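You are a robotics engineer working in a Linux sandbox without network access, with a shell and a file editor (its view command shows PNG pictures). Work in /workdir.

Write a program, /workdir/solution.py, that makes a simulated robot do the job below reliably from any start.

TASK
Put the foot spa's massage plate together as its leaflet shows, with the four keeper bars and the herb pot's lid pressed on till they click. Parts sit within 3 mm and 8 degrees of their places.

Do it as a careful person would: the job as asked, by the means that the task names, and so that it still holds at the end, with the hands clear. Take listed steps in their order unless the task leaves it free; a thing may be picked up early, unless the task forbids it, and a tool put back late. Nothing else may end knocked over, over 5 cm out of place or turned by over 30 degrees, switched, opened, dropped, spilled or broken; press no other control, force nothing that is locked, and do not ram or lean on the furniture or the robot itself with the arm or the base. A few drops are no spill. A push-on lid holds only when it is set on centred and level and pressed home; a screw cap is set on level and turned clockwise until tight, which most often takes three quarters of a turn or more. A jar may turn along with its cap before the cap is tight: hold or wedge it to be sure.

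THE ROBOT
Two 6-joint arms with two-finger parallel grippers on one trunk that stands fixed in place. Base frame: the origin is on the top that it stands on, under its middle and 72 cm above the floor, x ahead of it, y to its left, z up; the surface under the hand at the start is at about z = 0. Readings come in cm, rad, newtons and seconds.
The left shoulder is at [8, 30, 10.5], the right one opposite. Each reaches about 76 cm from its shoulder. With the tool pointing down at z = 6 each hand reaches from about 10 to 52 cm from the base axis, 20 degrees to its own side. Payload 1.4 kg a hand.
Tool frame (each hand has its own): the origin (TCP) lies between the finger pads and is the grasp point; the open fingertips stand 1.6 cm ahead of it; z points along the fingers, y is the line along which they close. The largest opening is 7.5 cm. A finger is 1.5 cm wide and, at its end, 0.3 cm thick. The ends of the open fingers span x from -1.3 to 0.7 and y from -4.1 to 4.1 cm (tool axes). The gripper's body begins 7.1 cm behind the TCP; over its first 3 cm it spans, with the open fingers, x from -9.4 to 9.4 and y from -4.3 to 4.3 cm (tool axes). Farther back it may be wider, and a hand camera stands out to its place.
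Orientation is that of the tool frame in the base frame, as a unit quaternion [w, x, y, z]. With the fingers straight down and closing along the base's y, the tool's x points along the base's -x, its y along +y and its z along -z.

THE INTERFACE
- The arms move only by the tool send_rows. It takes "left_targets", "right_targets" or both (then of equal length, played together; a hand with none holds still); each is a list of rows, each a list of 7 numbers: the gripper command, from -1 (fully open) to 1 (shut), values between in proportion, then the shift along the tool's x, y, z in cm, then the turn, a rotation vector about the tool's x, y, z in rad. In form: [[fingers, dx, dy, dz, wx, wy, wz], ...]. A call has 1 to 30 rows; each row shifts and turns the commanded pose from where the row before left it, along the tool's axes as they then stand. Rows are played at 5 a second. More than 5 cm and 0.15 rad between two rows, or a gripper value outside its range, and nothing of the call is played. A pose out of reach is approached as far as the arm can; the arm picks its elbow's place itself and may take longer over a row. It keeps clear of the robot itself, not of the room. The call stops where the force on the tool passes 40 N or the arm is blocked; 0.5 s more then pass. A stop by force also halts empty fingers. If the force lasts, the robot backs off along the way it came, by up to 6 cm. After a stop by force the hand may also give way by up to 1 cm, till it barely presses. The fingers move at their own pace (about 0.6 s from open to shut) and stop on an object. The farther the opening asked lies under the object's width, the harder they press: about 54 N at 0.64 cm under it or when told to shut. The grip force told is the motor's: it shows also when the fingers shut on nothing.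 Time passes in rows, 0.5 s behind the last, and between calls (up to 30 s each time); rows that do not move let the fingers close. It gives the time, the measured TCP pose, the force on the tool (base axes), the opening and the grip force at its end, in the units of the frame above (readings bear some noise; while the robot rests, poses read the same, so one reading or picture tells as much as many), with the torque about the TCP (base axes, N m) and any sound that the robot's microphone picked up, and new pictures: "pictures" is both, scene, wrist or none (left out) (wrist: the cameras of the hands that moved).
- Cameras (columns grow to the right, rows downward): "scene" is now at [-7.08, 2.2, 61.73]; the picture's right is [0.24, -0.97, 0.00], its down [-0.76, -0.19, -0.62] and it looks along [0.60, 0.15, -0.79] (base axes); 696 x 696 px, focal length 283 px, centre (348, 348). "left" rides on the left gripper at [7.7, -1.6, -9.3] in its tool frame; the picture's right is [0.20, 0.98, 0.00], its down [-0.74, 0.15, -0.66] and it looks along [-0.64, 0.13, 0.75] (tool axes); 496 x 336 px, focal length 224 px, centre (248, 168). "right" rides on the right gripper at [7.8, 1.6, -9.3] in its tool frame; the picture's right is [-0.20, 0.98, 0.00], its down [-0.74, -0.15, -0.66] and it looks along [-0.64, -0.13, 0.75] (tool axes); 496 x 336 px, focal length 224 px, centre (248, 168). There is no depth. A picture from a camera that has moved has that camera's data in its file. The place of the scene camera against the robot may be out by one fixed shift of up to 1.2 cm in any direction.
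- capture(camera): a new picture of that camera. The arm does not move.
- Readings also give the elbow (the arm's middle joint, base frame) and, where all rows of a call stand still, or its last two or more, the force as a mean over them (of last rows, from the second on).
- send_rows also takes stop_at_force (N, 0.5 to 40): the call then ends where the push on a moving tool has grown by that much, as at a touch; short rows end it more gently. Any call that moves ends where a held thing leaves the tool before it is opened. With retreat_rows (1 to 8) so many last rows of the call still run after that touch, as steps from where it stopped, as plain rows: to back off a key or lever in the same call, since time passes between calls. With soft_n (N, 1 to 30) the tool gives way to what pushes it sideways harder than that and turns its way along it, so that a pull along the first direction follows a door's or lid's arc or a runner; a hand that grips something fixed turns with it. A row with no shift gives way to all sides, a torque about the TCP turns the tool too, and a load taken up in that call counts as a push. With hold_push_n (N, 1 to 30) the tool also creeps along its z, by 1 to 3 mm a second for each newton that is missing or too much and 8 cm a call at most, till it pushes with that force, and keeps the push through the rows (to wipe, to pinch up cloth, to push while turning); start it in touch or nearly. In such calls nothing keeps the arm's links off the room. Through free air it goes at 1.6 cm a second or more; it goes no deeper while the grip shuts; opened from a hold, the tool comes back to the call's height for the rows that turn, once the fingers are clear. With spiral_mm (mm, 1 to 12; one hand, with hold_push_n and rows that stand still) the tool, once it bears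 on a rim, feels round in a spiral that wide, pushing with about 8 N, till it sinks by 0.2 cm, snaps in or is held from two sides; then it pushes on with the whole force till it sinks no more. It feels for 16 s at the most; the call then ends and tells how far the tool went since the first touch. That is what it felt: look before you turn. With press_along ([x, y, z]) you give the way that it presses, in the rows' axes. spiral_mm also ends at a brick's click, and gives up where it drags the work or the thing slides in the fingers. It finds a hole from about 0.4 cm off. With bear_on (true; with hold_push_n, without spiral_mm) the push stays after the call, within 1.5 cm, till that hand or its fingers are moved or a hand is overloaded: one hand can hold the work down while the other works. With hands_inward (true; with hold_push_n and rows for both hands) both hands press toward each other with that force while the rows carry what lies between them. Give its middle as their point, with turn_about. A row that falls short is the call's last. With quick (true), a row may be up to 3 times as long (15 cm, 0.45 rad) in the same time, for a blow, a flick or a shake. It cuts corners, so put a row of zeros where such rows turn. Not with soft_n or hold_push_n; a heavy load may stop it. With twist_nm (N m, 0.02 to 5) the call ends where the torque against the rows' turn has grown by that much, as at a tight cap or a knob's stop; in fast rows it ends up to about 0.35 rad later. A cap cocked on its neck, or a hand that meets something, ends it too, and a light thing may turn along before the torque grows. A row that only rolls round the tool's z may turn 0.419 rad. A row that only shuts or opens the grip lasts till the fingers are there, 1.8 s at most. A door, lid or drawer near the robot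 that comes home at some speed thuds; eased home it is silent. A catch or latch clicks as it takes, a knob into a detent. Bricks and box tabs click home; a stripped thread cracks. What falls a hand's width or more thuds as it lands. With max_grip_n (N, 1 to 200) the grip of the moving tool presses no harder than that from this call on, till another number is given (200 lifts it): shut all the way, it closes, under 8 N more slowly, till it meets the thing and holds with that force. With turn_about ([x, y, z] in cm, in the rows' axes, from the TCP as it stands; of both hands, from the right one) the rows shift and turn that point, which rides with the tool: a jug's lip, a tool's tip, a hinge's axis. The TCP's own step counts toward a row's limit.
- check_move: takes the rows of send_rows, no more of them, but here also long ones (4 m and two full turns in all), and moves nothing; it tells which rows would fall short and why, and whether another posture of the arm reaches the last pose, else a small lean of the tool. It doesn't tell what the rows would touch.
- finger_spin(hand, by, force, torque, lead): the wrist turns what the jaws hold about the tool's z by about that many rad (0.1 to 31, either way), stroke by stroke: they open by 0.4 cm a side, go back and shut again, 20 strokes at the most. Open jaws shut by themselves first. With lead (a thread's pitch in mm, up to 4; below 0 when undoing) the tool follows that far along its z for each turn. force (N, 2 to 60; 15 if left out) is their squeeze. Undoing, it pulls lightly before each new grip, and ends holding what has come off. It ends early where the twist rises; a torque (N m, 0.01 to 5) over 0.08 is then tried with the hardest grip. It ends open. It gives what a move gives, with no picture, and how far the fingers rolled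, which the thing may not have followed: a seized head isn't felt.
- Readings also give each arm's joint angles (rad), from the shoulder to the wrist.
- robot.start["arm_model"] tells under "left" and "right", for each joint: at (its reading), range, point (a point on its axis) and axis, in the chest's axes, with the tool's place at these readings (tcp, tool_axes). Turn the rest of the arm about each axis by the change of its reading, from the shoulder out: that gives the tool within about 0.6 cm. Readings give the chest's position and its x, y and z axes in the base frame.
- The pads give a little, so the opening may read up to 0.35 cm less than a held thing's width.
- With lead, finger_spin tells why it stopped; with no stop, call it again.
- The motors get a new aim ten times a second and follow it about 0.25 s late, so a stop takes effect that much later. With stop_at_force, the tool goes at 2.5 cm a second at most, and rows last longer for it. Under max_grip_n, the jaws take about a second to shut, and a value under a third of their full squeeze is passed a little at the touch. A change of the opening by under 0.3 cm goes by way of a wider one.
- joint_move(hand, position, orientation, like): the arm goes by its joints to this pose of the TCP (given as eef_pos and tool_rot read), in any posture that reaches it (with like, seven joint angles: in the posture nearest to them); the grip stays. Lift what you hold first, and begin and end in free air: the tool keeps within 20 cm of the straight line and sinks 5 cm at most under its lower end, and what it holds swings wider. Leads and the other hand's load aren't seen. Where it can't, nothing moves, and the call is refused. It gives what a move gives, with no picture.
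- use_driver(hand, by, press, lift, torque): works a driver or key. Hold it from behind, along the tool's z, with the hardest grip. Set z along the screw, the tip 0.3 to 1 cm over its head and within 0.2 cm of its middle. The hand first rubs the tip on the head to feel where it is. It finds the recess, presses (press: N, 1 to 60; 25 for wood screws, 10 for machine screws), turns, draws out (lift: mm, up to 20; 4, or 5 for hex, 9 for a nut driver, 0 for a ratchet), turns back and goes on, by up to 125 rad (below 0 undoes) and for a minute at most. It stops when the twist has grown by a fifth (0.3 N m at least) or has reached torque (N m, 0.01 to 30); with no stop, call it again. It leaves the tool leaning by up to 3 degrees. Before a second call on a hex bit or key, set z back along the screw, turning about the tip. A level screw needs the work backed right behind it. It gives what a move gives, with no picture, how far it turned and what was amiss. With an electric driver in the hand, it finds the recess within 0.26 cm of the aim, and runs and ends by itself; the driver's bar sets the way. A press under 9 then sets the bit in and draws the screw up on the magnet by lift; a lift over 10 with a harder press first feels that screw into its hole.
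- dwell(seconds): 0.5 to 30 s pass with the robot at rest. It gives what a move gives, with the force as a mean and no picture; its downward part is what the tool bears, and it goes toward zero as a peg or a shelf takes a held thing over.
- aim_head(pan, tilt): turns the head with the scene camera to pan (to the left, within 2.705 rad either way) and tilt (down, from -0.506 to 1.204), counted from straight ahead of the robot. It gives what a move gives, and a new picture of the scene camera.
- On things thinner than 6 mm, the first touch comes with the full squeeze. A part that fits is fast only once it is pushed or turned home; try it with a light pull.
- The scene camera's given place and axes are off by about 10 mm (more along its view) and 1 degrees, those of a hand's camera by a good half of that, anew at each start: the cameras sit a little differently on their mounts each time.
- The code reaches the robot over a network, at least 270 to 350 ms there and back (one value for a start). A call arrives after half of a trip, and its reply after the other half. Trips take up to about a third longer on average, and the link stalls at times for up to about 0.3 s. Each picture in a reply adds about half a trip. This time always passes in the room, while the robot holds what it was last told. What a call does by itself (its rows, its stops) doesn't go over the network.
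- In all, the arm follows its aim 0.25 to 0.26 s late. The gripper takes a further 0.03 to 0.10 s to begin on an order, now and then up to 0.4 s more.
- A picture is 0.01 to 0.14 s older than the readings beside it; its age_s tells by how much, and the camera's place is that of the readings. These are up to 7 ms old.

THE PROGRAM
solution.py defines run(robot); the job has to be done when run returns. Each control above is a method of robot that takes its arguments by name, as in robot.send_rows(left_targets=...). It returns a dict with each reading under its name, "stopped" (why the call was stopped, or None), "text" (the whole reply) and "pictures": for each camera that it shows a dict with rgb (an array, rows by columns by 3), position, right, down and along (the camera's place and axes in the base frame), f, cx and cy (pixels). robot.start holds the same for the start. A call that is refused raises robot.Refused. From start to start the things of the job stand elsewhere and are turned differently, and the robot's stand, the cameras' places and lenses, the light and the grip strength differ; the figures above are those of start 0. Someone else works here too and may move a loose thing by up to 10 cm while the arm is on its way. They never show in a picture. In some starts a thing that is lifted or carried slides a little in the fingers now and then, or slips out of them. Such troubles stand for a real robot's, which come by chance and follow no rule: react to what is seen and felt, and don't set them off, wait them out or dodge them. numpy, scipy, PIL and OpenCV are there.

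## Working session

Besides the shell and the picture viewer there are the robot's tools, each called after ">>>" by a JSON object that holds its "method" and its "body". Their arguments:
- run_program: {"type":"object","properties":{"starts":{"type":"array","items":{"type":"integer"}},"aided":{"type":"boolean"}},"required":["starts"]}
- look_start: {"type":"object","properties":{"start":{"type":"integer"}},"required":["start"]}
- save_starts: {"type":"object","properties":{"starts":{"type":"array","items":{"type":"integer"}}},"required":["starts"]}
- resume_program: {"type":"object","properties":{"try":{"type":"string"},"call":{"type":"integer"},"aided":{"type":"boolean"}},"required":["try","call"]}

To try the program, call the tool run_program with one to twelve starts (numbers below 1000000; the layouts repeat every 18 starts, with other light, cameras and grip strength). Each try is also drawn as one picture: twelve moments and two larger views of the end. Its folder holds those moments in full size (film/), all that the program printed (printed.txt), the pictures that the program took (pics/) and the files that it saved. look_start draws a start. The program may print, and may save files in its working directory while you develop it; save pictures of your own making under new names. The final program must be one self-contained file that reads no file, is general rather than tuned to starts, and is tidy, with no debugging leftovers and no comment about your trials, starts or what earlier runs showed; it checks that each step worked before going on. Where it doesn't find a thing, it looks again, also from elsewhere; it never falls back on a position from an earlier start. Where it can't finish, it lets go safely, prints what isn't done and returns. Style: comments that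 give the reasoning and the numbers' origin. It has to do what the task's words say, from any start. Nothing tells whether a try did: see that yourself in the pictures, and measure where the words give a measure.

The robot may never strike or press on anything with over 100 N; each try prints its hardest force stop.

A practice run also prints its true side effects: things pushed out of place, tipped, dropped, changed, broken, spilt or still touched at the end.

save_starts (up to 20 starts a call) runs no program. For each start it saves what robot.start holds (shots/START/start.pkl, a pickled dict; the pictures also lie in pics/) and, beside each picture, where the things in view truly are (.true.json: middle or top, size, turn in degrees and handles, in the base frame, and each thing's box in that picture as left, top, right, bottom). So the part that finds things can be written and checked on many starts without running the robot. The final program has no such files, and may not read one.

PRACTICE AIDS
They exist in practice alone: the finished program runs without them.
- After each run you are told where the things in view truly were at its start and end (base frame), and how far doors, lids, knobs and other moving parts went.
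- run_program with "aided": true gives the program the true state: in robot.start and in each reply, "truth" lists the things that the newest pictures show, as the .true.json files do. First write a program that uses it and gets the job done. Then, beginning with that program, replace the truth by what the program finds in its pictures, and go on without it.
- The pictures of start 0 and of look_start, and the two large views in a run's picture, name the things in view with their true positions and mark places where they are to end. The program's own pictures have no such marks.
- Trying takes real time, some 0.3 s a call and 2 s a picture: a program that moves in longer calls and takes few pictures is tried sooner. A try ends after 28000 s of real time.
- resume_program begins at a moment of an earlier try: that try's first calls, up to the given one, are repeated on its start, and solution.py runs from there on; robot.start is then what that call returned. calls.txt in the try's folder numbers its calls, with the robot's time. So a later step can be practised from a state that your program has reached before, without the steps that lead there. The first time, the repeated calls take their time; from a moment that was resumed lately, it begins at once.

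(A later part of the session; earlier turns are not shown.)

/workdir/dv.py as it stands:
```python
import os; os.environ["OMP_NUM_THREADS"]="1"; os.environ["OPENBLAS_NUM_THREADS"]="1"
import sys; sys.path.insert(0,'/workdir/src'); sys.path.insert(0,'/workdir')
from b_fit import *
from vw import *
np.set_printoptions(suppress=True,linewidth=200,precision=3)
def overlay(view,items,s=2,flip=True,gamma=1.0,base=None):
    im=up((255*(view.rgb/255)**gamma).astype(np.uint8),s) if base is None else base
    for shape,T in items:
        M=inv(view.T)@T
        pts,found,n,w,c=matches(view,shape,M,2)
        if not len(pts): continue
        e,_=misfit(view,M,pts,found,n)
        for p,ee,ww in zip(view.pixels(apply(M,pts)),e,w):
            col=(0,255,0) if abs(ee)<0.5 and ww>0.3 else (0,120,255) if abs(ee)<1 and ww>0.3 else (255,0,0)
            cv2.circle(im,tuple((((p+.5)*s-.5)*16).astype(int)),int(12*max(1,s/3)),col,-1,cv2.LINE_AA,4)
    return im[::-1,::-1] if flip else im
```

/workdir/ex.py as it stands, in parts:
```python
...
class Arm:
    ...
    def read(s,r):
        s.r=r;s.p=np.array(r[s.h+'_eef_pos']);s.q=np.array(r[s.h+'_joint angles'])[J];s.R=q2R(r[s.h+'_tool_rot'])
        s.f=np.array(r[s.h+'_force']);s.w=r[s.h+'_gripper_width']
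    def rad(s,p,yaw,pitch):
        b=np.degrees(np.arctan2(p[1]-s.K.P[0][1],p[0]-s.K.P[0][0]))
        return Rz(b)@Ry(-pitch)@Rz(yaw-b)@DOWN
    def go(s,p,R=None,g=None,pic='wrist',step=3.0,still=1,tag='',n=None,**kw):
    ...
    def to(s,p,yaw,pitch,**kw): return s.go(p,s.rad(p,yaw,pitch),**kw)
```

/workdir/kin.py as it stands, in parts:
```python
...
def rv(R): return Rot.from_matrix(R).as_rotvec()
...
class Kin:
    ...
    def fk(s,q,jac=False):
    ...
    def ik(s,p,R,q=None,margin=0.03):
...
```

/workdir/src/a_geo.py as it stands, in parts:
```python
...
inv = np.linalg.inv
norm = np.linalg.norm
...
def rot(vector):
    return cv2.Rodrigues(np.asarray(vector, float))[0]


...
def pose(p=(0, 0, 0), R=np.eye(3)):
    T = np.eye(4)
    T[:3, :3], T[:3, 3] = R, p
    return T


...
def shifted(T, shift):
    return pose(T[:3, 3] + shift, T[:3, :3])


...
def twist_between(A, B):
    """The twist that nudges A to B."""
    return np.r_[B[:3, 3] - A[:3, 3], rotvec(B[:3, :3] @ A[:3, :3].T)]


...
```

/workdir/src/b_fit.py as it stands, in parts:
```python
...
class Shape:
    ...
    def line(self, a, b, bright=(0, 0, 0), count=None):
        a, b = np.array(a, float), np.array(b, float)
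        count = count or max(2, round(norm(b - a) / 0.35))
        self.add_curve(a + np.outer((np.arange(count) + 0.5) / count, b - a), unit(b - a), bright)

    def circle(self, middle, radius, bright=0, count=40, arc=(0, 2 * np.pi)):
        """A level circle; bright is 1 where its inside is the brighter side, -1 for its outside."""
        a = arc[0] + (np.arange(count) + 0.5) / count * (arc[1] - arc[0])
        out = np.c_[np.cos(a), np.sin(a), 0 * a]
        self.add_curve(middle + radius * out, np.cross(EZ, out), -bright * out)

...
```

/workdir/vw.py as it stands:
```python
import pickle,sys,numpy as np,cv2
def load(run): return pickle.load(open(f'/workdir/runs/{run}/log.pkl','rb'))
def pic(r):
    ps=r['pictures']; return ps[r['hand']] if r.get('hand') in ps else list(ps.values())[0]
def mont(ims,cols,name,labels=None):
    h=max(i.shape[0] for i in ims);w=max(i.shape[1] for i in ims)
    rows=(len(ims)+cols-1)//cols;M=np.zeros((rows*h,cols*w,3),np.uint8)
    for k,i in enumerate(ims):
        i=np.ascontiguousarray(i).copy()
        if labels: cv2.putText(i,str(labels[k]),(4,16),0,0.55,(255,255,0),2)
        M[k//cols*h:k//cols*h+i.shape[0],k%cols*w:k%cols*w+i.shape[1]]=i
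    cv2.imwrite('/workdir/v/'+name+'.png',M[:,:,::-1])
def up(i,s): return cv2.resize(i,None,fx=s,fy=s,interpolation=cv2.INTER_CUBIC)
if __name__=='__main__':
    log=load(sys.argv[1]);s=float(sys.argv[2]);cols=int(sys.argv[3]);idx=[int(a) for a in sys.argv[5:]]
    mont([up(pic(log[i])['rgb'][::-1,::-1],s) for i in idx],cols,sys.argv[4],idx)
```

```bash
cd /workdir; python3 - <<'E'
from dv import *; from kin import Kin,J,q2R
for run,s in (('004_start0',0),('005_start3',3)):
    log=load(run);st=pickle.load(open(f'shots/{s}/start.pkl','rb'))
    for h in ('left','right'):
        K=Kin(st,h);qp=np.array(st[h+'_joint angles'])[J];rows=[]
        for i,r in enumerate(log):
            if r['hand']!=h or 'cmd' not in r: continue
            q=np.array(r[h+'_joint angles'])[J];qc,ok=K.ik(*r['cmd'],q,0.0)
            rows.append((i,r['tag'],q-qp,qc-q,q,r[h+'_force']));qp=q
        dq=np.array([r[2] for r in rows]);e=np.array([r[3] for r in rows])*1000
        print(run,h)
        for j in range(6):
            a=e[dq[:,j]>.02,j];b=e[dq[:,j]<-.02,j];print('  j',j+1,'fwd %.1f±%.1f'%(a.mean(),a.std()),'back %.1f±%.1f'%(b.mean(),b.std()),len(a),len(b))
        if s==3 and h=='right':
            for r in rows[-43:]: print(r[0],(r[2]*1000).round(0),(r[3]*1000).round(0),r[5])
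print(K.rng,K.P,K.A,K.p,K.q0)
E
```

```text
004_start0 left
  j 1 fwd 22.6±77.4 back -0.8±3.2 16 10
  j 2 fwd -0.8±4.4 back -15.2±41.9 14 13
  j 3 fwd 11.1±28.0 back 2.0±7.5 15 14
  j 4 fwd 9.3±16.6 back -9.9±7.9 14 14
  j 5 fwd 5.3±3.6 back -3.0±5.3 2 4
  j 6 fwd 32.8±84.9 back -13.4±4.8 16 9
004_start0 right
  j 1 fwd -0.3±1.8 back -0.7±2.5 8 3
  j 2 fwd 2.6±1.6 back -5.9±3.7 3 5
  j 3 fwd 3.5±5.3 back -6.0±1.0 7 3
  j 4 fwd 8.5±4.6 back -10.8±5.7 4 6
  j 5 fwd -7.1±0.0 back nan±nan 1 0
  j 6 fwd 7.5±1.6 back -16.4±3.1 5 5
005_start3 left
  j 1 fwd 2.1±2.4 back 0.3±2.4 15 10
  j 2 fwd 4.5±5.4 back -5.1±4.4 14 17
  j 3 fwd 2.2±4.9 back -7.3±8.6 18 14
  j 4 fwd 13.7±12.0 back -8.8±8.1 15 13
  j 5 fwd 0.6±9.0 back -8.2±9.9 5 5
  j 6 fwd 14.4±3.0 back -13.4±3.6 11 14
005_start3 right
  j 1 fwd 0.9±2.4 back -0.1±2.9 7 8
  j 2 fwd 5.2±4.3 back -1.2±5.6 7 9
  j 3 fwd 3.6±6.9 back -0.1±7.6 9 8
  j 4 fwd 8.6±3.6 back -11.4±6.4 5 8
  j 5 fwd 16.8±6.0 back -12.2±2.0 2 4
  j 6 fwd 8.8±3.1 back -6.4±6.7 6 7
66 [-310.    9.  -41. -478.  -16. -299.] [ -5.  -6.   9. -13. -11. -13.] [-1.7, -0.9, 0.5]
67 [-4.  3. -1. -5. -3. -5.] [-3. -3.  1. -6. -9. -9.] [-4.3, -1.3, -0.1]
68 [ 0.  4. -6.  0.  0.  0.] [ -4.  -1.  -1.  -3.  -9. -10.] [-3.6, -1.5, -1.2]
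69 [-3.  3. -8.  0.  0. -4.] [ -3.   2.  -1.  -0. -10.  -8.] [-3.6, -1.4, -1.1]
70 [-2.  4. -9.  0. -2.  0.] [-2.  3. -1.  2. -8. -9.] [-3.7, -1.9, -1.4]
71 [-2.  6. -9.  1.  0. -1.] [-1.  3. -0.  4. -9. -9.] [-4.6, -1.9, -1.5]
72 [ -2.   9. -15.   4.   0.  -2.] [-1. -0.  6.  3. -9. -8.] [-3.7, -1.0, -0.1]
73 [-1.  5. -4.  2. -2. -2.] [-1.  1.  2.  4. -8. -8.] [-3.7, -0.8, -1.1]
74 [ 0. -1.  2.  0.  0.  0.] [ 0. -4.  8.  1. -7. -6.] [1.9, 1.1, 1.2]
75 [ 3. -2.  9.  0.  0.  0.] [-1. -8.  8. -2. -7. -5.] [4.2, 1.8, 1.2]
76 [ 0. -7. 15. -2.  0.  0.] [ 0. -7.  1. -3. -6. -4.] [3.5, 1.5, 1.7]
77 [ 0. -5.  4.  0.  0.  0.] [ 1. -7.  6. -5. -6. -3.] [4.3, 1.6, 0.8]
78 [ 2. -4.  3.  0.  0.  0.] [ 1. -9. 11. -8. -5. -1.] [3.6, 1.1, 0.3]
79 [ 0. -7. 11.  0.  0.  0.] [  2.  -8.   8. -11.  -5.  -0.] [3.5, 0.8, 0.4]
80 [ 2. -5.  5.  0.  0.  0.] [  2.  -8.  12. -13.  -5.   1.] [4.9, 1.7, -0.7]
81 [ 3.  0.  3. -2.  0.  0.] [  2.  -6.   5. -10.  -3.   4.] [4.3, 1.5, 0.6]
82 [ 2.  0. -1.  0.  0.  0.] [ 3. -4.  3. -9. -2.  8.] [0.8, -0.5, 0.1]
83 [ 5.  2. -4.  0.  0.  2.] [ 2. -3.  3. -8. -1.  9.] [-2.0, -1.0, -0.6]
84 [ 2.  0. -3.  0.  2.  2.] [ 3. -1.  3. -7. -2. 10.] [-2.2, -1.0, -1.9]
85 [ 2.  0. -6.  0.  0.  1.] [ 4.  1.  6. -6. -1. 12.] [-4.0, -2.1, -1.2]
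86 [ 5.  2. -1.  0.  0.  4.] [ 3.  2.  3. -5.  0. 11.] [-3.5, -0.9, -2.1]
87 [ 2.  5. -7.  2.  0.  3.] [ 4. -1.  6. -6.  1. 11.] [-3.9, -1.8, -0.3]
88 [ 0.  0.  0. -2.  0.  0.] [ 1. -3. 10. -5.  0.  8.] [1.0, 0.4, 1.4]
89 [-2. -2.  8.  0.  0.  0.] [-1. -4.  6. -6. -1.  5.] [3.2, 1.5, 0.5]
90 [-5.  0.  2.  0.  0.  0.] [ 1. -6.  7. -7. -2.  2.] [2.4, 1.7, 0.8]
91 [-2.  0.  2.  0. -2. -1.] [-0. -8.  9. -8. -1. -0.] [4.3, 2.2, 1.6]
92 [-4. -3.  2.  0.  0.  0.] [ 0. -8. 10. -9. -2. -3.] [5.1, 2.1, 0.7]
93 [-1.  0.  3.  0.  0.  0.] [ -2. -10.  10. -10.  -3.  -7.] [4.8, 2.0, 0.3]
94 [-4. -4.  9. -2.  0. -2.] [-1. -8.  5. -9. -4. -8.] [2.9, 1.9, 1.4]
95 [ 0. -2. -2.  0.  0.  0.] [-1. -7.  1. -4. -4. -8.] [-0.5, 0.7, -1.5]
96 [ 0.  0. -7.  0.  0.  0.] [-1. -7.  3.  2. -5. -8.] [-0.4, 0.8, -1.8]
97 [ 0.  0. -7.  2.  0.  0.] [-1. -7.  4.  6. -5. -8.] [-0.3, -0.1, -1.3]
98 [ 0.  0. -5.  5.  0.  0.] [-1. -8.  4.  7. -5. -8.] [-0.7, -0.2, -0.8]
99 [-2.  0. -3.  4.  0. -2.] [ 1. -8.  1.  9. -5. -6.] [-1.1, -0.3, -1.9]
100 [ 2.  0. -6.  7.  0.  0.] [-1. -8.  1.  8. -5. -6.] [0.0, -0.4, -1.7]
101 [-2.  0. -7.  7.  0.  0.] [ 1. -8.  2.  7. -5. -6.] [-1.6, -0.5, -2.0]
102 [ 2. -1. -1.  3.  0.  0.] [-1. -7.  9. -2. -5. -6.] [3.4, 1.3, 1.1]
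103 [-2.  0.  1. -1.  0.  0.] [ 1. -7. 14. -7. -5. -6.] [3.9, 1.5, 1.0]
104 [ 2.  0. 11. -2.  0.  0.] [ -1.  -7.   8. -11.  -4.  -6.] [2.9, 2.1, 1.0]
105 [-2.  0.  5. -5.  0.  0.] [  1.  -6.   9. -12.  -4.  -6.] [3.1, 1.5, 0.4]
106 [ 0.  0.  9. -9.  0.  0.] [ 1. -6.  6. -9. -4. -6.] [1.9, 0.6, 0.2]
107 [ 2.  0.  8. -5.  0.  0.] [-1. -6.  3. -9. -4. -6.] [4.1, 1.4, 1.1]
108 [-2.  0.  4. -6.  0.  0.] [ 1. -5.  5. -9. -4. -6.] [1.7, 0.9, 1.0]
[[-2.583  3.019]
 [-1.536  2.059]
 [ 0.035  3.054]
 [-1.536  1.536]
 [ 0.035  3.107]
 [-2.059  2.059]] [[  6.02 -29.99   6.42]
 [  8.02 -29.98  10.51]
 [ 19.1  -29.94  34.48]
 [ 44.18 -29.86  37.13]
 [ 48.18 -29.84  29.75]
 [ 44.25 -29.83  26.2 ]] [[ 0.     0.     1.   ]
 [-0.003  1.     0.   ]
 [-0.003  1.     0.   ]
 [-0.003  1.     0.   ]
 [-1.    -0.003 -0.006]
 [ 0.006  0.009 -1.   ]] [ 39.93 -29.68  13.08] [0.003 0.433 1.272 1.43  1.562 0.012]<stdin>:13: RuntimeWarning: Mean of empty slice.
numpy/_core/_methods.py:144: RuntimeWarning: invalid value encountered in scalar divide
  ret = ret.dtype.type(ret / rcount)
numpy/_core/_methods.py:222: RuntimeWarning: Degrees of freedom <= 0 for slice
  ret = _var(a, axis=axis, dtype=dtype, out=out, ddof=ddof,
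numpy/_core/_methods.py:180: RuntimeWarning: invalid value encountered in divide
  arrmean = um.true_divide(arrmean, div, out=arrmean,
numpy/_core/_methods.py:214: RuntimeWarning: invalid value encountered in scalar divide
  ret = ret.dtype.type(ret / rcount)
```

```bash
cd /workdir; cat > solution.py <<'E'
import sys; sys.path.insert(0,'/workdir'); sys.path.insert(0,'/workdir/src')
from ex import *
from a_geo import pose,inv,twist_between,norm
import time
def run(robot):
    log=[];A=Arm(robot,'right',log);K=A.K
    A.to([38,-20,11],30,20,pic='none')
    rng=np.random.default_rng(0);out=[]
    band=np.array([3,6,6,12,8,14])*1e-3
    def play(qs):
        rows=[];T=pose(A.cp,A.cR)
        for q in qs:
            N=pose(*K.fk(q));D=inv(T)@N;rows.append([-1.0,*map(float,D[:3,3]),*map(float,rv(D[:3,:3]))]);T=N
        r=robot.send_rows(right_targets=rows);A.read(r);A.cp,A.cR=T[:3,3],T[:3,:3];return r
    base=np.array([45,-12,9.]);R=A.rad(base,60,20);A.go(base,R,pic='none')
    modes={'plain':[0,0],
     'd1':[1.6,-1.45,1.3,-1.15,1,-.85,.7,-.5,.3,0],
     'd2':list(np.repeat([1.6,-1.4,1.2,-1.0,.8,-.6,.4,0],2)),
     'd3':[3,-2.7,2.4,-2.1,1.8,-1.6,1.4,-1.2,1,-.8,.6,-.4,.2,0],
     'd4':[2.2,-1.8,1.4,-1.0,.6,0],
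     'd5':[(-1)**k*a for k,a in enumerate(np.linspace(2.2,0,24))]}
    for name,m in modes.items():
        E=[];t0=time.time()
        for k in range(10):
            p=base+rng.uniform(-.8,.8,3);q,ok=K.ik(p,rot(rng.normal(0,.02,3))@R,A.q)
            r=play([q]+[q+a*band for a in m]);e=twist_between(pose(*K.fk(q)),pose(A.p,A.R));E.append(e*[1,1,1,57.3,57.3,57.3])
            out.append((name,q,A.q,e,A.f))
        E=np.array(E);print(name,'mean',E.mean(0).round(2),'sd',E.std(0).round(3),round((time.time()-t0)/10,2))
    pickle.dump(out,open('out.pkl','wb'))
E
```

```text
(no output)
```

>>> {"method": "run_program", "body": {"starts": [3]}}

```text
start 3: the program crashed; ended at 94 s after 33 calls; force stops 0; side effects: none; picture: runs/006_start3/film.png
truly, at the start (base frame, cm): ribbed brown roller middle [51.4, 18.5, 2.6], turned -90.0 degrees; ribbed brown roller middle [39.4, -26.5, 2.6], turned -90.0 degrees; knobbed orange roller middle [51.4, -26.5, 2.6], turned -90.0 degrees; knobbed orange roller middle [39.4, 18.5, 2.6], turned -90.0 degrees; fluted teal roller middle [45.4, 18.5, 2.6], turned -90.0 degrees; fluted teal roller middle [45.4, -26.5, 2.6], turned -90.0 degrees; pumice disc middle [31.2, 10.9, 2.6], turned 73.0 degrees; herb pot middle [32.0, -23.0, 2.3], turned 165.0 degrees; keeper bar middle [23.4, -0.7, 1.5], turned 55.0 degrees; keeper bar middle [11.1, 5.2, 0.6], turned -172.0 degrees; keeper bar middle [16.2, -22.2, 1.1], turned 93.0 degrees; keeper bar middle [25.5, 15.5, 1.5], turned 2.0 degrees; herb pot lid middle [12.1, -10.4, 0.8], turned -9.0 degrees; yellow t-shirt middle [34.6, 40.4, 3.0]; green t-shirt middle [33.9, -46.0, 2.6]; massage plate middle [45.3, -4.0, 2.8], turned -90.0 degrees
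truly, at the end (base frame, cm): ribbed brown roller middle [51.4, 18.5, 2.6], turned -90.0 degrees; ribbed brown roller middle [39.4, -26.5, 2.6], turned -90.0 degrees; knobbed orange roller middle [51.4, -26.5, 2.6], turned -90.0 degrees; knobbed orange roller middle [39.4, 18.5, 2.6], turned -90.0 degrees; fluted teal roller middle [45.4, 18.5, 2.6], turned -90.0 degrees; fluted teal roller middle [45.4, -26.5, 2.6], turned -90.0 degrees; pumice disc middle [31.2, 10.9, 2.6], turned 73.0 degrees; herb pot middle [32.0, -23.0, 2.3], turned 165.0 degrees; keeper bar middle [23.4, -0.7, 1.5], turned 55.0 degrees; keeper bar middle [11.1, 5.2, 0.6], turned -172.0 degrees; keeper bar middle [16.2, -22.2, 1.1], turned 93.0 degrees; keeper bar middle [25.5, 15.5, 1.5], turned 2.0 degrees; herb pot lid middle [12.1, -10.4, 0.8], turned -9.0 degrees; massage plate middle [45.3, -4.0, 2.8], turned -90.0 degrees; massage work board middle [38.5, -4.0, 1.4], turned -90.0 degrees; yellow t-shirt middle [34.6, 40.4, 3.0]
0  cmd [ 38. -20.  11.] err [-0.17  0.03  0.08] rot [ 0.25  0.74 -0.55] None [3.1 0.6 1.2] w 7.51 2.3 [] 
1  cmd [ 45. -12.   9.] err [-0.19  0.15 -0.07] rot [ 0.76  0.   -0.55] None [-3.4 -1.8 -1.6] w 7.51 4.1 [] 
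plain mean [ 0.11 -0.04  0.03 -0.05  0.03 -0.28] sd [0.132 0.176 0.126 0.588 0.424 0.458] 1.63
d1 mean [ 0.03 -0.04 -0.02 -0.05  0.03 -0.08] sd [0.061 0.113 0.053 0.216 0.137 0.191] 3.23
d2 mean [ 0.03 -0.03 -0.03 -0.07  0.03  0.05] sd [0.101 0.079 0.159 0.105 0.226 0.104] 5.44
Traceback (most recent call last):
  File "solution.py", line 26, in run
    r=play([q]+[q+a*band for a in m]);e=twist_between(pose(*K.fk(q)),pose(A.p,A.R));E.append(e*[1,1,1,57.3,57.3,57.3])
  File "solution.py", line 14, in play
    r=robot.send_rows(right_targets=rows);A.read(r);A.cp,A.cR=T[:3,3],T[:3,:3];return r
Refused: row 3 steps farther than a row can; nothing moved
```

```bash
cd /workdir; cat > solution.py <<'E'
import sys; sys.path.insert(0,'/workdir'); sys.path.insert(0,'/workdir/src')
from ex import *
from a_geo import pose,inv,twist_between,norm
import time
np.set_printoptions(suppress=True,linewidth=200,precision=2)
def run(robot):
    log=[];A=Arm(robot,'right',log);K=A.K
    t00=time.time()
    A.to([38,-20,13],30,20,pic='none')
    rng=np.random.default_rng(0);out=[]
    band=np.array([2,4,4,9,8,11])*1e-3;S={}
    def qr(): return K.ik(A.p,A.R,A.q,0)[0]
    def play(qs):
        rows=[];T=pose(A.cp,A.cR);q0=qr()
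        for q in qs:
            N=pose(*K.fk(q));D=inv(T)@N;rows.append([-1.0,*map(float,D[:3,3]),*map(float,rv(D[:3,:3]))]);T=N
        r=robot.send_rows(right_targets=rows);A.read(r);A.cp,A.cR=T[:3,3],T[:3,:3];S['c']=qs[-1];out.append((np.array(qs),q0,qr(),A.q,A.f));return r
    base=np.array([45,-12,11.]);R=A.rad(base,60,20);A.go(base,R,pic='none');S['c']=K.ik(base,R,A.q)[0]
    bias=np.zeros(6)
    def step(qt,first,n=1):
        q=qr();lead=S['c']-q;dq=qt-q
        if not first:
            Jm=K.fk(q,True)[2];W=np.array([1,1,1,2,2,2.]);dq=np.linalg.solve((Jm*W[:,None]).T@(Jm*W[:,None])+np.diag([1,1,1,300,300,300.]),(Jm*W[:,None]).T@(W*(Jm@dq)))
            dq[3:]=0
        s=np.sign(dq);mv=np.abs(dq)>(0.002 if first else 0.0005)
        new=np.where(mv,bias+s*band,lead)
        if not first: new=np.where(mv,s*np.maximum(s*(bias+.7*s*band),s*lead),lead)
        play([q+dq*(k+1)/n+new for k in range(n)])
        d=qr()-q;big=np.abs(d)>.004;bias[big]+=.25*((S['c']-qr())-np.sign(d)*band-bias)[big]
    for k in range(12):
        p=base+rng.uniform(-.8,.8,3);Rt=rot(rng.normal(0,.02,3))@R;q,ok=K.ik(p,Rt,A.q);E=[]
        for it in range(5):
            step(q,it==0);E.append(norm(A.p-p))
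            if E[-1]<.04: break
        ang=np.degrees(rv(A.R@Rt.T));e0=A.p-p
        q2=K.ik(p-[0,0,1.5],Rt,q)[0];step(q2,True,3)
        print(np.array(E),'ang',ang,'down',A.p-p+[0,0,1.5])
    print(bias*1000,time.time()-t00,t00)
    pickle.dump(out,open('out.pkl','wb'))
E
```

```text
(no output)
```

>>> {"method": "run_program", "body": {"starts": [3,7,12], "aided": true}}

```text
start 3: the program ran to its end; ended at 87 s after 74 calls; force stops 0; side effects: none; picture: runs/007_start3/film.png
truly, at the start (base frame, cm): ribbed brown roller middle [51.4, 18.5, 2.6], turned -90.0 degrees; ribbed brown roller middle [39.4, -26.5, 2.6], turned -90.0 degrees; knobbed orange roller middle [51.4, -26.5, 2.6], turned -90.0 degrees; knobbed orange roller middle [39.4, 18.5, 2.6], turned -90.0 degrees; fluted teal roller middle [45.4, 18.5, 2.6], turned -90.0 degrees; fluted teal roller middle [45.4, -26.5, 2.6], turned -90.0 degrees; pumice disc middle [31.2, 10.9, 2.6], turned 73.0 degrees; herb pot middle [32.0, -23.0, 2.3], turned 165.0 degrees; keeper bar middle [23.4, -0.7, 1.5], turned 55.0 degrees; keeper bar middle [11.1, 5.2, 0.6], turned -172.0 degrees; keeper bar middle [16.2, -22.2, 1.1], turned 93.0 degrees; keeper bar middle [25.5, 15.5, 1.5], turned 2.0 degrees; herb pot lid middle [12.1, -10.4, 0.8], turned -9.0 degrees; yellow t-shirt middle [34.6, 40.4, 3.0]; green t-shirt middle [33.9, -46.0, 2.6]; massage plate middle [45.3, -4.0, 2.8], turned -90.0 degrees
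truly, at the end (base frame, cm): ribbed brown roller middle [51.4, 18.5, 2.6], turned -90.0 degrees; ribbed brown roller middle [39.4, -26.5, 2.6], turned -90.0 degrees; knobbed orange roller middle [51.4, -26.5, 2.6], turned -90.0 degrees; knobbed orange roller middle [39.4, 18.5, 2.6], turned -90.0 degrees; fluted teal roller middle [45.4, 18.5, 2.6], turned -90.0 degrees; fluted teal roller middle [45.4, -26.5, 2.6], turned -90.0 degrees; pumice disc middle [31.2, 10.9, 2.6], turned 73.0 degrees; herb pot middle [32.0, -23.0, 2.3], turned 165.0 degrees; keeper bar middle [23.4, -0.7, 1.5], turned 55.0 degrees; keeper bar middle [11.1, 5.2, 0.6], turned -172.0 degrees; keeper bar middle [16.2, -22.2, 1.1], turned 93.0 degrees; keeper bar middle [25.5, 15.5, 1.5], turned 2.0 degrees; herb pot lid middle [12.1, -10.4, 0.8], turned -9.0 degrees; massage plate middle [45.3, -4.0, 2.8], turned -90.0 degrees; massage work board middle [38.5, -4.0, 1.4], turned -90.0 degrees; yellow t-shirt middle [34.6, 40.4, 3.0]
0  cmd [ 38. -20.  13.] err [-0.28  0.14  0.01] rot [ 0.43  1.02 -0.62] None [3.1 0.2 1.3] w 7.51 2.0 [] 
1  cmd [ 45. -12.  11.] err [-0.05  0.19 -0.02] rot [ 0.89 -0.17 -0.7 ] None [-3.5 -1.8 -1.8] w 7.51 3.8 [] 
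[0.16 0.17 0.21 0.15 0.08] ang [-0.13 -0.19  0.47] down [ 0.02 -0.   -0.19]
[0.62 0.49 0.1  0.1  0.11] ang [-0.1   0.47 -0.43] down [-0.23 -0.14 -0.01]
[0.32 0.29 0.43 0.14 0.1 ] ang [-0.17  0.17  0.54] down [-0.11 -0.07  0.07]
[0.18 0.18 0.11 0.23 0.09] ang [ 0.13 -0.01 -0.64] down [-0.01 -0.01 -0.07]
[0.71 1.04 0.22 0.1  0.19] ang [-0.32  0.27  0.5 ] down [-0.11 -0.09 -0.09]
[0.27 0.13 0.04 0.13 0.07] ang [ 0.05 -0.11  0.44] down [-0.14 -0.1  -0.08]
[0.44 0.29 0.11 0.18 0.27] ang [-0.06 -0.    0.06] down [-0.15 -0.08 -0.  ]
[0.29 0.55 0.27 0.06 0.15] ang [-0.04  0.15  0.41] down [-0.14 -0.01 -0.1 ]
[0.41 0.74 0.15 0.07 0.04] ang [ 0.14  0.09 -0.27] down [ 0.04 -0.1   0.09]
[0.16 0.2  0.15 0.11 0.06] ang [-0.11 -0.15  0.2 ] down [-0.04 -0.03 -0.04]
[0.54 0.48 0.17 0.13 0.11] ang [-0.11 -0.11  0.1 ] down [-0.12 -0.04  0.06]
[0.33 0.59 0.22 0.29 0.2 ] ang [-0.29  0.43 -0.43] down [-0.07 -0.04  0.09]
[ 1.3  -0.78  4.32 -3.12  3.63  1.77] 105.17727088928223 1797877458.129956

start 7: the program ran to its end; ended at 86 s after 72 calls; force stops 0; side effects: none; picture: runs/007_start7/film.png
truly, at the start (base frame, cm): ribbed brown roller middle [51.4, 3.5, 2.6], turned -90.0 degrees; ribbed brown roller middle [39.4, -41.5, 2.6], turned -90.0 degrees; knobbed orange roller middle [51.4, -41.5, 2.6], turned -90.0 degrees; knobbed orange roller middle [39.4, 3.5, 2.6], turned -90.0 degrees; fluted teal roller middle [45.4, 3.5, 2.6], turned -90.0 degrees; fluted teal roller middle [45.4, -41.5, 2.6], turned -90.0 degrees; pumice disc middle [23.5, -29.3, 2.6], turned 127.0 degrees; herb pot middle [31.2, -20.0, 2.3], turned 113.0 degrees; keeper bar middle [17.6, -13.4, 1.1], turned 84.0 degrees; keeper bar middle [28.0, 2.5, 1.5], turned 139.0 degrees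; keeper bar middle [13.4, -0.9, 0.6], turned -156.0 degrees; herb pot lid middle [14.9, -20.9, 0.8], turned -127.0 degrees; yellow t-shirt middle [34.6, 25.4, 3.0]; massage plate middle [45.3, -19.0, 2.8], turned -90.0 degrees; massage work board middle [38.5, -19.0, 1.4], turned -90.0 degrees; massage leaflet middle [67.0, -19.0, 13.3], turned -90.0 degrees
truly, at the end (base frame, cm): ribbed brown roller middle [51.4, 3.5, 2.6], turned -90.0 degrees; knobbed orange roller middle [39.4, 3.5, 2.6], turned -90.0 degrees; fluted teal roller middle [45.4, 3.5, 2.6], turned -90.0 degrees; pumice disc middle [23.5, -29.3, 2.6], turned 127.0 degrees; herb pot middle [31.2, -20.0, 2.3], turned 113.0 degrees; keeper bar middle [17.6, -13.4, 1.1], turned 84.0 degrees; keeper bar middle [28.0, 2.5, 1.5], turned 139.0 degrees; keeper bar middle [13.4, -0.9, 0.6], turned -156.0 degrees; herb pot lid middle [14.9, -20.9, 0.8], turned -127.0 degrees; massage plate middle [45.3, -19.0, 2.8], turned -90.0 degrees; yellow t-shirt middle [34.6, 25.4, 3.0]; massage work board middle [38.5, -19.0, 1.4], turned -90.0 degrees; massage leaflet middle [67.0, -19.0, 13.3], turned -90.0 degrees; spare pegs drawer middle [72.7, -15.4, 30.4], slid to 0.0 (shut 0.0, open 9.0); flat batteries drawer middle [72.7, -6.2, 30.4], slid to 0.0 (shut 0.0, open 9.0); rubber bands drawer middle [72.7, -24.6, 30.4], slid to 0.0 (shut 0.0, open 9.0)
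truly, parts that move: spare pegs drawer slides from 0 (shut) to 90 (open) mm: 0 at the start, 0 to 0 on the way, 0 at the end; flat batteries drawer slides from 0 (shut) to 90 (open) mm: 0 at the start, 0 to 0 on the way, 0 at the end; rubber bands drawer slides from 0 (shut) to 90 (open) mm: 0 at the start, 0 to 0 on the way, 0 at the end
0  cmd [ 38. -20.  13.] err [-0.2   0.04 -0.02] rot [ 0.39  1.01 -0.51] None [3.2 1.2 1. ] w 7.52 2.0 [] 
1  cmd [ 45. -12.  11.] err [-0.18  0.36  0.01] rot [ 0.61 -0.21 -0.59] None [-3.1 -0.9 -1.6] w 7.52 3.8 [] 
[0.36 0.36 0.22 0.09 0.08] ang [-0.02 -0.28  0.12] down [-0.12 -0.13 -0.08]
[0.47 0.61 0.1  0.11 0.07] ang [-0.21 -0.13 -0.26] down [-0.08 -0.04 -0.1 ]
[0.24 0.55 0.19 0.45 0.27] ang [ 0.15 -0.06  0.21] down [-0.09  0.05  0.06]
[0.14 0.35 0.18 0.14 0.13] ang [ 0.3  -0.04 -0.2 ] down [-0.05 -0.12 -0.09]
[0.7  0.9  0.05 0.04] ang [-0.14 -0.17  0.14] down [-0.16  0.12 -0.12]
[0.3  0.24 0.14 0.08 0.14] ang [ 0.18 -0.06  0.26] down [-0.19 -0.12 -0.02]
[0.15 0.25 0.2  0.07 0.07] ang [-0.13  0.22  0.33] down [-0.11 -0.18 -0.15]
[0.42 0.69 0.24 0.16 0.27] ang [-0.07  0.53  0.02] down [-0.09 -0.14 -0.12]
[0.3  0.17 0.28 0.24 0.16] ang [ 0.05  0.03 -0.39] down [-0.1  -0.05 -0.04]
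[0.12 0.14 0.16 0.08 0.04] ang [ 0.32 -0.03  0.29] down [-0.07 -0.02 -0.  ]
[0.51 0.47 0.05 0.13 0.07] ang [-0.31  0.18  0.19] down [-0.15  0.01  0.  ]
[0.18 0.57 0.11 0.02] ang [-0.13  0.02 -0.01] down [-0.08 -0.04 -0.04]
[-0.39 -0.01 -4.54  2.95  0.86  0.95] 103.45368814468384 1797877457.967166

start 12: the program ran to its end; ended at 84 s after 74 calls; force stops 0; side effects: none; picture: runs/007_start12/film.png
truly, at the start (base frame, cm): ribbed brown roller middle [46.4, 18.5, 2.6], turned -90.0 degrees; ribbed brown roller middle [34.4, -26.5, 2.6], turned -90.0 degrees; knobbed orange roller middle [46.4, -26.5, 2.6], turned -90.0 degrees; knobbed orange roller middle [34.4, 18.5, 2.6], turned -90.0 degrees; fluted teal roller middle [40.4, 18.5, 2.6], turned -90.0 degrees; fluted teal roller middle [40.4, -26.5, 2.6], turned -90.0 degrees; pumice disc middle [45.4, 26.7, 2.2], turned 156.0 degrees; herb pot middle [19.2, 4.2, 2.3], turned -87.0 degrees; keeper bar middle [11.4, -8.3, 0.6], turned -152.0 degrees; keeper bar middle [26.5, 15.5, 1.5], turned -2.0 degrees; keeper bar middle [40.0, -34.0, 1.1], turned -80.0 degrees; keeper bar middle [10.6, 15.6, 0.6], turned -164.0 degrees; herb pot lid middle [28.8, -24.0, 1.7], turned -161.0 degrees; yellow t-shirt middle [29.6, 40.4, 3.0]; green t-shirt middle [28.9, -46.0, 2.6]; folded child's t-shirt middle [54.0, -49.0, 3.1], turned -89.0 degrees
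truly, at the end (base frame, cm): ribbed brown roller middle [46.4, 18.5, 2.6], turned -90.0 degrees; ribbed brown roller middle [34.4, -26.5, 2.6], turned -90.0 degrees; knobbed orange roller middle [46.4, -26.5, 2.6], turned -90.0 degrees; knobbed orange roller middle [34.4, 18.5, 2.6], turned -90.0 degrees; fluted teal roller middle [40.4, 18.5, 2.6], turned -90.0 degrees; fluted teal roller middle [40.4, -26.5, 2.6], turned -90.0 degrees; pumice disc middle [45.4, 26.7, 2.2], turned 156.0 degrees; herb pot middle [19.2, 4.2, 2.3], turned -87.0 degrees; keeper bar middle [11.4, -8.3, 0.6], turned -152.0 degrees; keeper bar middle [26.5, 15.5, 1.5], turned -2.0 degrees; keeper bar middle [40.0, -34.0, 1.1], turned -80.0 degrees; keeper bar middle [10.6, 15.6, 0.6], turned -164.0 degrees; herb pot lid middle [28.8, -24.0, 1.7], turned -161.0 degrees; massage plate middle [40.3, -4.0, 2.8], turned -90.0 degrees; massage work board middle [33.5, -4.0, 1.4], turned -90.0 degrees; yellow t-shirt middle [29.6, 40.4, 3.0]
0  cmd [ 38. -20.  13.] err [-0.28  0.11 -0.17] rot [ 0.35  0.77 -0.53] None [2.7 1.3 1.4] w 7.49 1.9 [] 
1  cmd [ 45. -12.  11.] err [0.19 0.23 0.15] rot [ 0.86 -0.46 -0.41] None [-2.9 -2.5 -1.2] w 7.49 3.8 [] 
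[0.2  0.4  0.13 0.12 0.09] ang [-0.18 -0.34  0.45] down [-0.16 -0.06 -0.22]
[0.27 0.3  0.17 0.1  0.03] ang [-0.09  0.2  -0.38] down [-0.09 -0.05 -0.07]
[0.26 0.32 0.08 0.04 0.05] ang [-0.   -0.13  0.54] down [-0.1  -0.05 -0.01]
[0.25 0.12 0.15 0.24 0.24] ang [ 0.24  0.17 -0.45] down [-0.16 -0.07 -0.05]
[0.58 0.57 0.16 0.06 0.09] ang [ 0.21  0.15 -0.46] down [-0.04  0.04 -0.08]
[0.21 0.26 0.33 0.31 0.06] ang [ 0.28 -0.41  0.15] down [-0.12 -0.09 -0.13]
[0.42 0.38 0.08 0.05 0.04] ang [0.05 0.19 0.26] down [-0.12 -0.21 -0.1 ]
[0.52 0.61 0.1  0.11 0.07] ang [-0.68  0.03  0.57] down [-0.2  -0.13 -0.07]
[0.29 0.48 0.11 0.17 0.26] ang [ 0.09 -0.22 -0.5 ] down [-0.09 -0.09 -0.04]
[0.15 0.1  0.05 0.11 0.1 ] ang [-0.01 -0.21  0.48] down [-0.14 -0.03 -0.03]
[0.31 0.36 0.14 0.09 0.06] ang [-0.32 -0.08  0.43] down [-0.22  0.08 -0.16]
[0.48 0.67 0.23 0.09 0.09] ang [-0.   -0.05 -0.41] down [-0.04  0.01  0.16]
[-0.79  7.02 -9.72  5.64 -0.25 -1.25] 103.91421294212341 1797877460.2283335
```

```bash
cd /workdir; python3 - <<'E'
from dv import *
im=np.full((3*400,6*400//2*2,3),255,np.uint8)[:, :2400]
for a,s in enumerate((3,7,12)):
    out=pickle.load(open(f'runs/007_start{s}/out.pkl','rb'))
    for j in range(6):
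        ox,oy=j*400+200,a*400+200
        for k in range(-30,31,10):
            cv2.line(im,(ox+k*6,oy-190),(ox+k*6,oy+190),(220,220,220) if k else (0,0,0));cv2.line(im,(ox-190,oy+k*6),(ox+190,oy+k*6),(220,220,220) if k else (0,0,0))
        for qs,q0,q1,qj,f in out:
            x=np.clip((qs[-1][j]-q0[j])*1000,-31,31);y=np.clip((qs[-1][j]-q1[j])*1000,-31,31)
            cv2.circle(im,(int(ox+x*6),int(oy-y*6)),3,(255,0,0) if len(qs)==1 else (0,0,255),-1)
    if s==3:
        for qs,q0,q1,qj,f in out[:14]: print(len(qs),((qs[-1]-q0)*1000).round(1),((qs[-1]-q1)*1000).round(1),((qj-q1)*1000).round(1))
cv2.imwrite('v/a.png',im[:,:,::-1])
E
```

```text
1 [-11.9  -7.5  39.  -41.6  12.3 -43.8] [ -1.   -5.9   3.6 -13.2  10.   -9.9] [ 0.8  2.3 -3.7  2.4  0.7  2.1]
1 [ -0.7  -5.6  -7.2 -13.2  10.   -9.9] [-1.  -6.  -4.4 -5.1  7.1 -5.8] [ 0.4  0.9  1.1 -0.5 -0.2 -0.7]
1 [  3.1 -10.8   9.4  -5.1   7.1  -5.8] [ 0.7 -7.7  7.  -1.7  6.9 -5.3] [ 0.1  2.  -3.4  1.9 -0.4 -0.3]
1 [ -2.  -11.5  14.6  -1.7   6.9  -5.3] [ -0.5 -11.2  13.7  -3.1   7.3  -3.9] [-0.5  0.4 -2.3  0.5  0.  -0.9]
1 [  2.2 -13.9  19.2  -3.1   7.3  -3.9] [  0.5 -11.9  12.3  -2.4   6.9  -3.9] [-0.2  0.4 -2.2  1.3 -0.4 -0.8]
3 [ -1.4  10.4  53.1 -60.3   5.7  19.6] [  0.6  -3.3  10.3 -12.1   6.3  11.5] [-0.1  0.6 -0.9  0.5  0.1  1. ]
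1 [  29.4   16.6 -118.6  117.7   42.4   34.1] [ 2.3 -3.   8.2 24.5 13.5 11.8] [ 0.8  1.1 -2.1 -0.6 -0.8  1.7]
1 [ -3.2 -21.   33.2  24.5  13.5  11.8] [  1.  -14.1  16.1   0.2   6.6   5.9] [-0.  -0.9  0.8  0.  -0.6 -1.2]
1 [  6.5   5.2 -12.4   0.2   6.6   5.9] [ 3.5  1.5  1.7 -0.   8.4  6.6] [-0.   0.4 -3.1  1.8  1.1 -0.5]
1 [ 4.2  5.  -1.2 -0.   8.4  6.6] [3.2 1.4 4.2 0.1 6.1 6.1] [-1.   1.8 -2.7  2.  -1.1 -1. ]
1 [ 3.6  1.5 12.5  0.1  6.1  6.1] [ 4.5  0.2  9.  -1.3  8.2  5.5] [-0.1  0.5 -1.2  0.5  0.9 -1.6]
3 [  5.7 -14.7  77.3 -77.4   8.3 -18.2] [  4.2  -7.3  10.  -19.2   7.8  -7.8] [ 0.4 -0.  -2.5  0.7  0.3 -1.2]
1 [-33.7 -18.  -53.9  58.2 -25.8 -27.2] [  3.4   3.8 -12.5  16.4 -10.7  -4.8] [-0.4  1.8 -4.1  2.8 -0.5  0.2]
1 [  9.7  10.  -17.6  16.4 -10.7  -4.8] [ 4.3  2.1  1.2  5.3 -7.3 -3.4] [ 1.2  0.9 -1.3 -0.2  0.8 -0.4]
```

View /workdir/v/a.png

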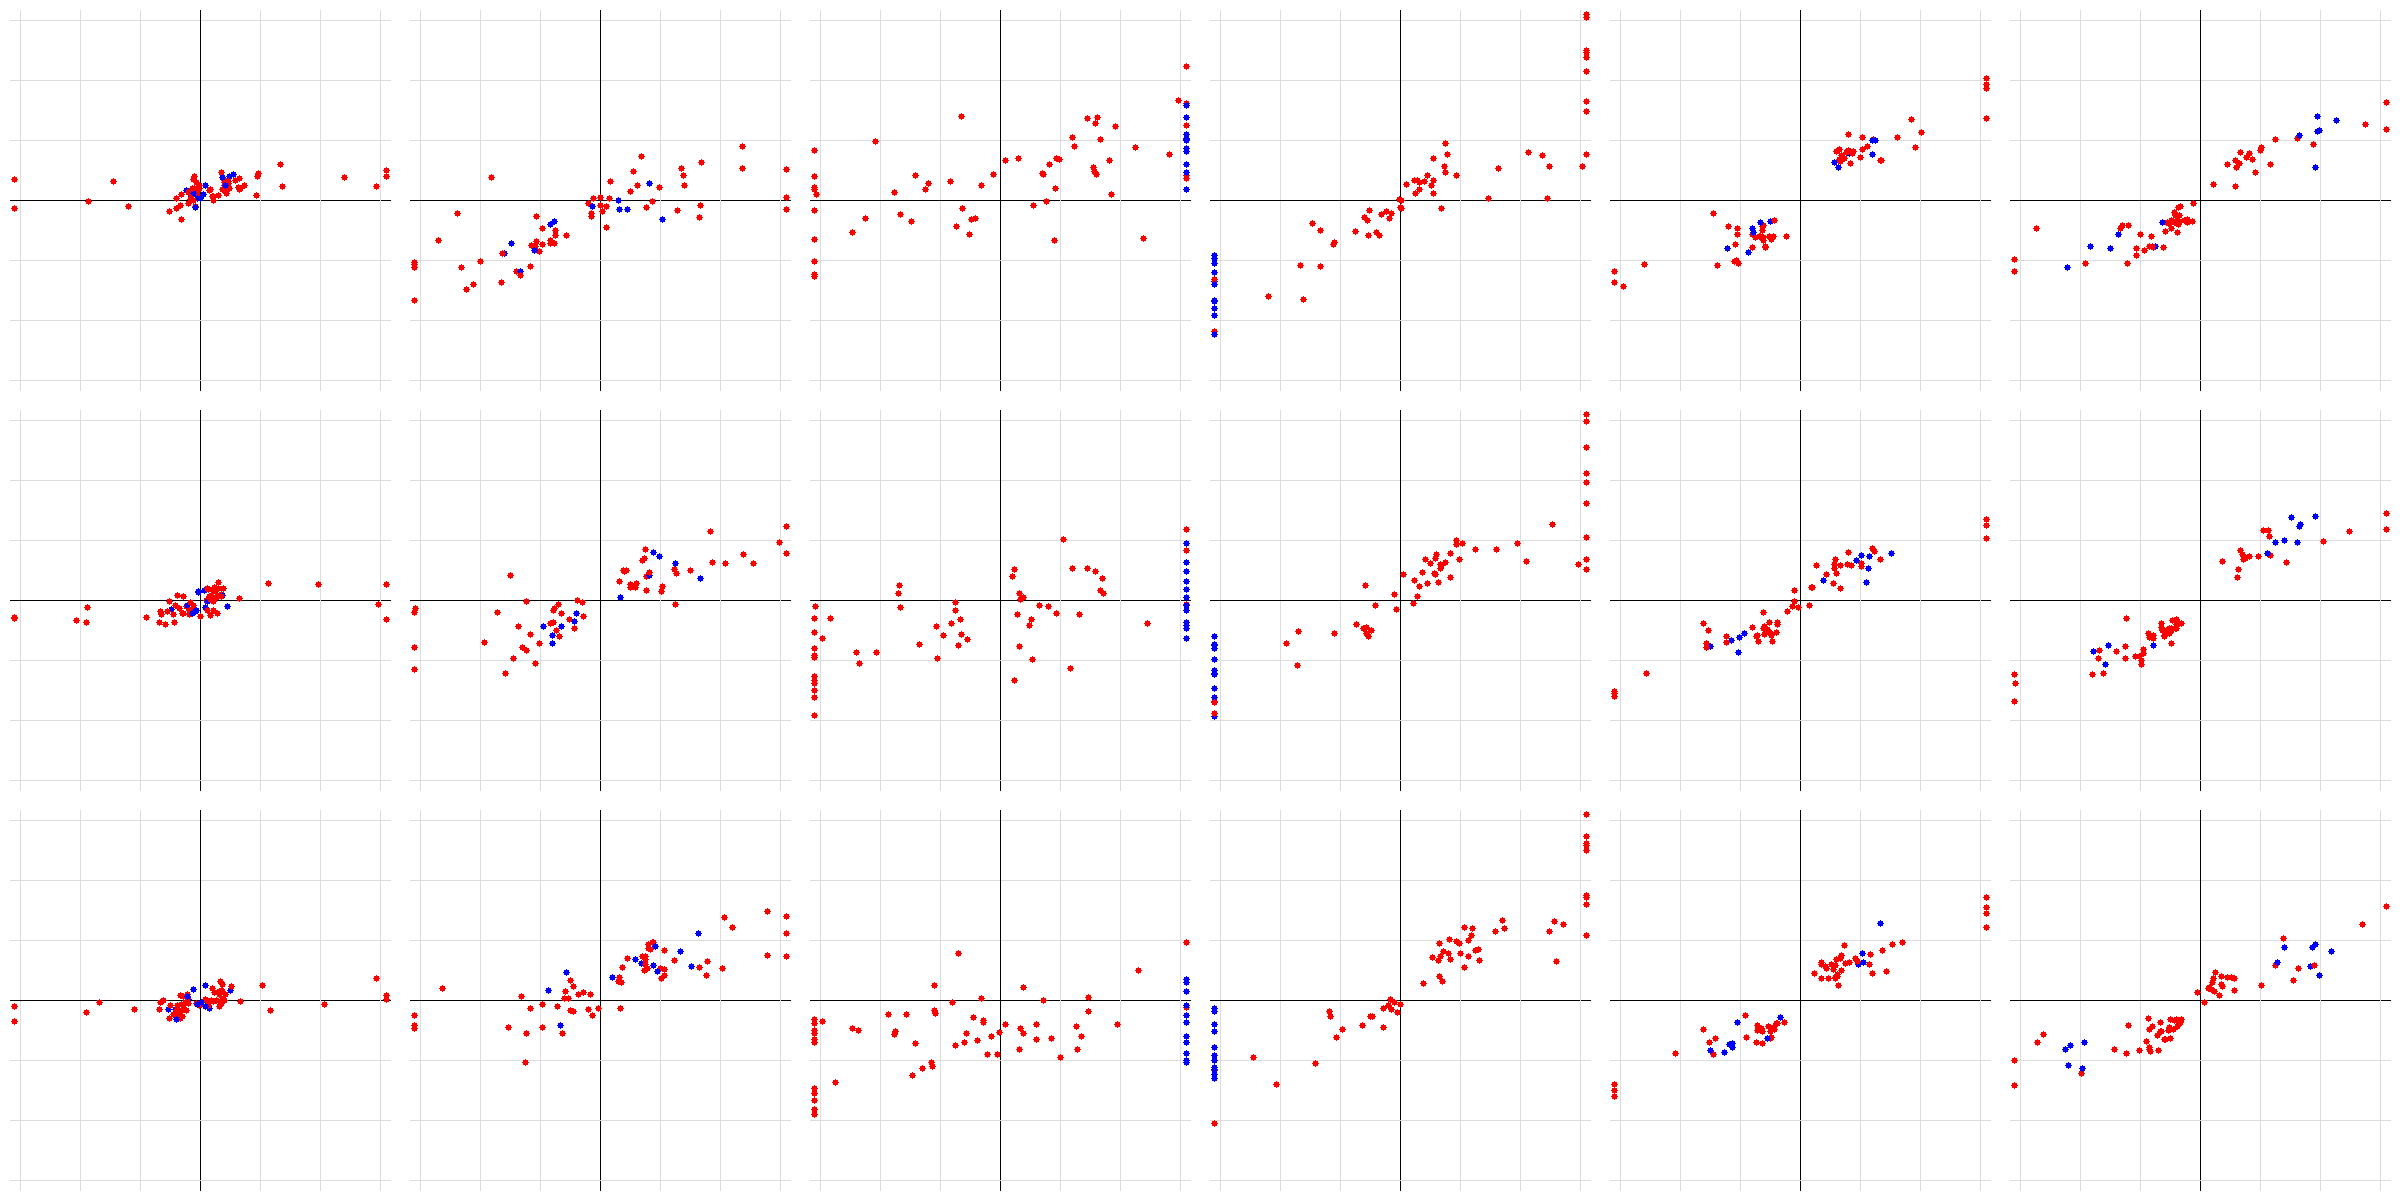

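```bash
cd /workdir; cat > solution.py <<'E'
import sys,os; sys.path.insert(0,'/workdir'); sys.path.insert(0,'/workdir/src')
os.environ["OMP_NUM_THREADS"]="1"; os.environ["OPENBLAS_NUM_THREADS"]="1"
from ex import *
from a_geo import pose,inv,twist_between,norm,shifted
import time,io,contextlib
np.set_printoptions(suppress=True,linewidth=200,precision=2)
def run(robot):
    n=int(os.getcwd().split('start')[-1]);mode=(n-3)//18
    log=[];A=Arm(robot,'right',log);K=A.K;t00=time.time()
    base=np.array([45,-12,11.]);R=A.rad(base,60,20)
    with contextlib.redirect_stdout(io.StringIO()): A.to([38,-20,13],30,20,pic='none');A.go(base,R,pic='none')
    rng=np.random.default_rng(0);band=np.array([3,6,6,12,8,14])*1e-3
    def play(Ts):
        rows=[];T=pose(A.cp,A.cR)
        for N in Ts:
            D=inv(T)@N;rows.append([-1.0,*map(float,D[:3,3]),*map(float,rv(D[:3,:3]))]);T=N
        r=robot.send_rows(right_targets=rows);A.read(r);A.cp,A.cR=T[:3,3],T[:3,:3];return r
    ik=lambda T:K.ik(T[:3,3],T[:3,:3],A.q)[0]
    def jd(C,m,b=band): q=ik(C);F=inv(pose(*K.fk(q)));return [pose(*K.fk(q+a*b))@F@C for a in m]
    alt=lambda a,k:[(-1)**i*x for i,x in enumerate(np.linspace(a,0,k))]
    def ramp(C,k): P=pose(A.cp,A.cR);q0,q1=ik(P),ik(C);return [pose(*K.fk(q0+(q1-q0)*(i+1)/k)) for i in range(k-1)]+[C]
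    E=[];Dn=[]
    for k in range(14):
        p=base+rng.uniform(-.8,.8,3);C=pose(p,rot(rng.normal(0,.02,3))@R);e=[]
        for it in range(5):
            if it:
                d=p-A.p
                if mode in (6,7):
                    q=ik(C);Jm=K.fk(q,True)[2];dq=np.r_[np.linalg.solve(Jm[:3,:3],d*(1 if mode==6 else .7)),0,0,0];C=pose(*K.fk(q+dq))@inv(pose(*K.fk(q)))@C
                else: C=shifted(C,d*(.7 if mode in(1,8) else 1))
            pre=ramp(C,4) if it==0 else []
            if mode in (0,6): play(pre+[C]*3)
            if mode in (1,7): play(pre+ramp(C,3)*(it>0)+[C]*2)
            if mode in (2,8): play(pre+jd(C,alt(1.3,9))+[C])
            if mode==3: play(pre+jd(C,alt(.8,7))+[C])
            if mode==4: play(pre+[shifted(C,[0,0,z]) for z in (.3,.6,.6,.4,.2,0,0,0)])
            if mode==5: play(pre+[shifted(C,.4*(1-i/10)*np.array([np.cos(i*2.),np.sin(i*2.),0])) for i in range(11)]+[C])
            if mode==9: play(pre+jd(C,alt(1.6,9),band*[1,1,-1,1,1,1])+[C])
            e.append(A.p-p)
        p1=A.p.copy();play([shifted(C,[0,0,-.2*(i+1)]) for i in range(6)]);Dn.append(A.p-p1+[0,0,1.2]);E.append(e)
    E=np.array(E);Dn=np.array(Dn)
    print('MODE',mode,'rms3',np.sqrt((E**2).sum(2).mean(0)),'rms xy',np.sqrt((E[:,:,:2]**2).sum(2).mean(0)),'down mean',Dn.mean(0),'sd',Dn.std(0),round(time.time()-t00))
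E
```

```text
(no output)
```

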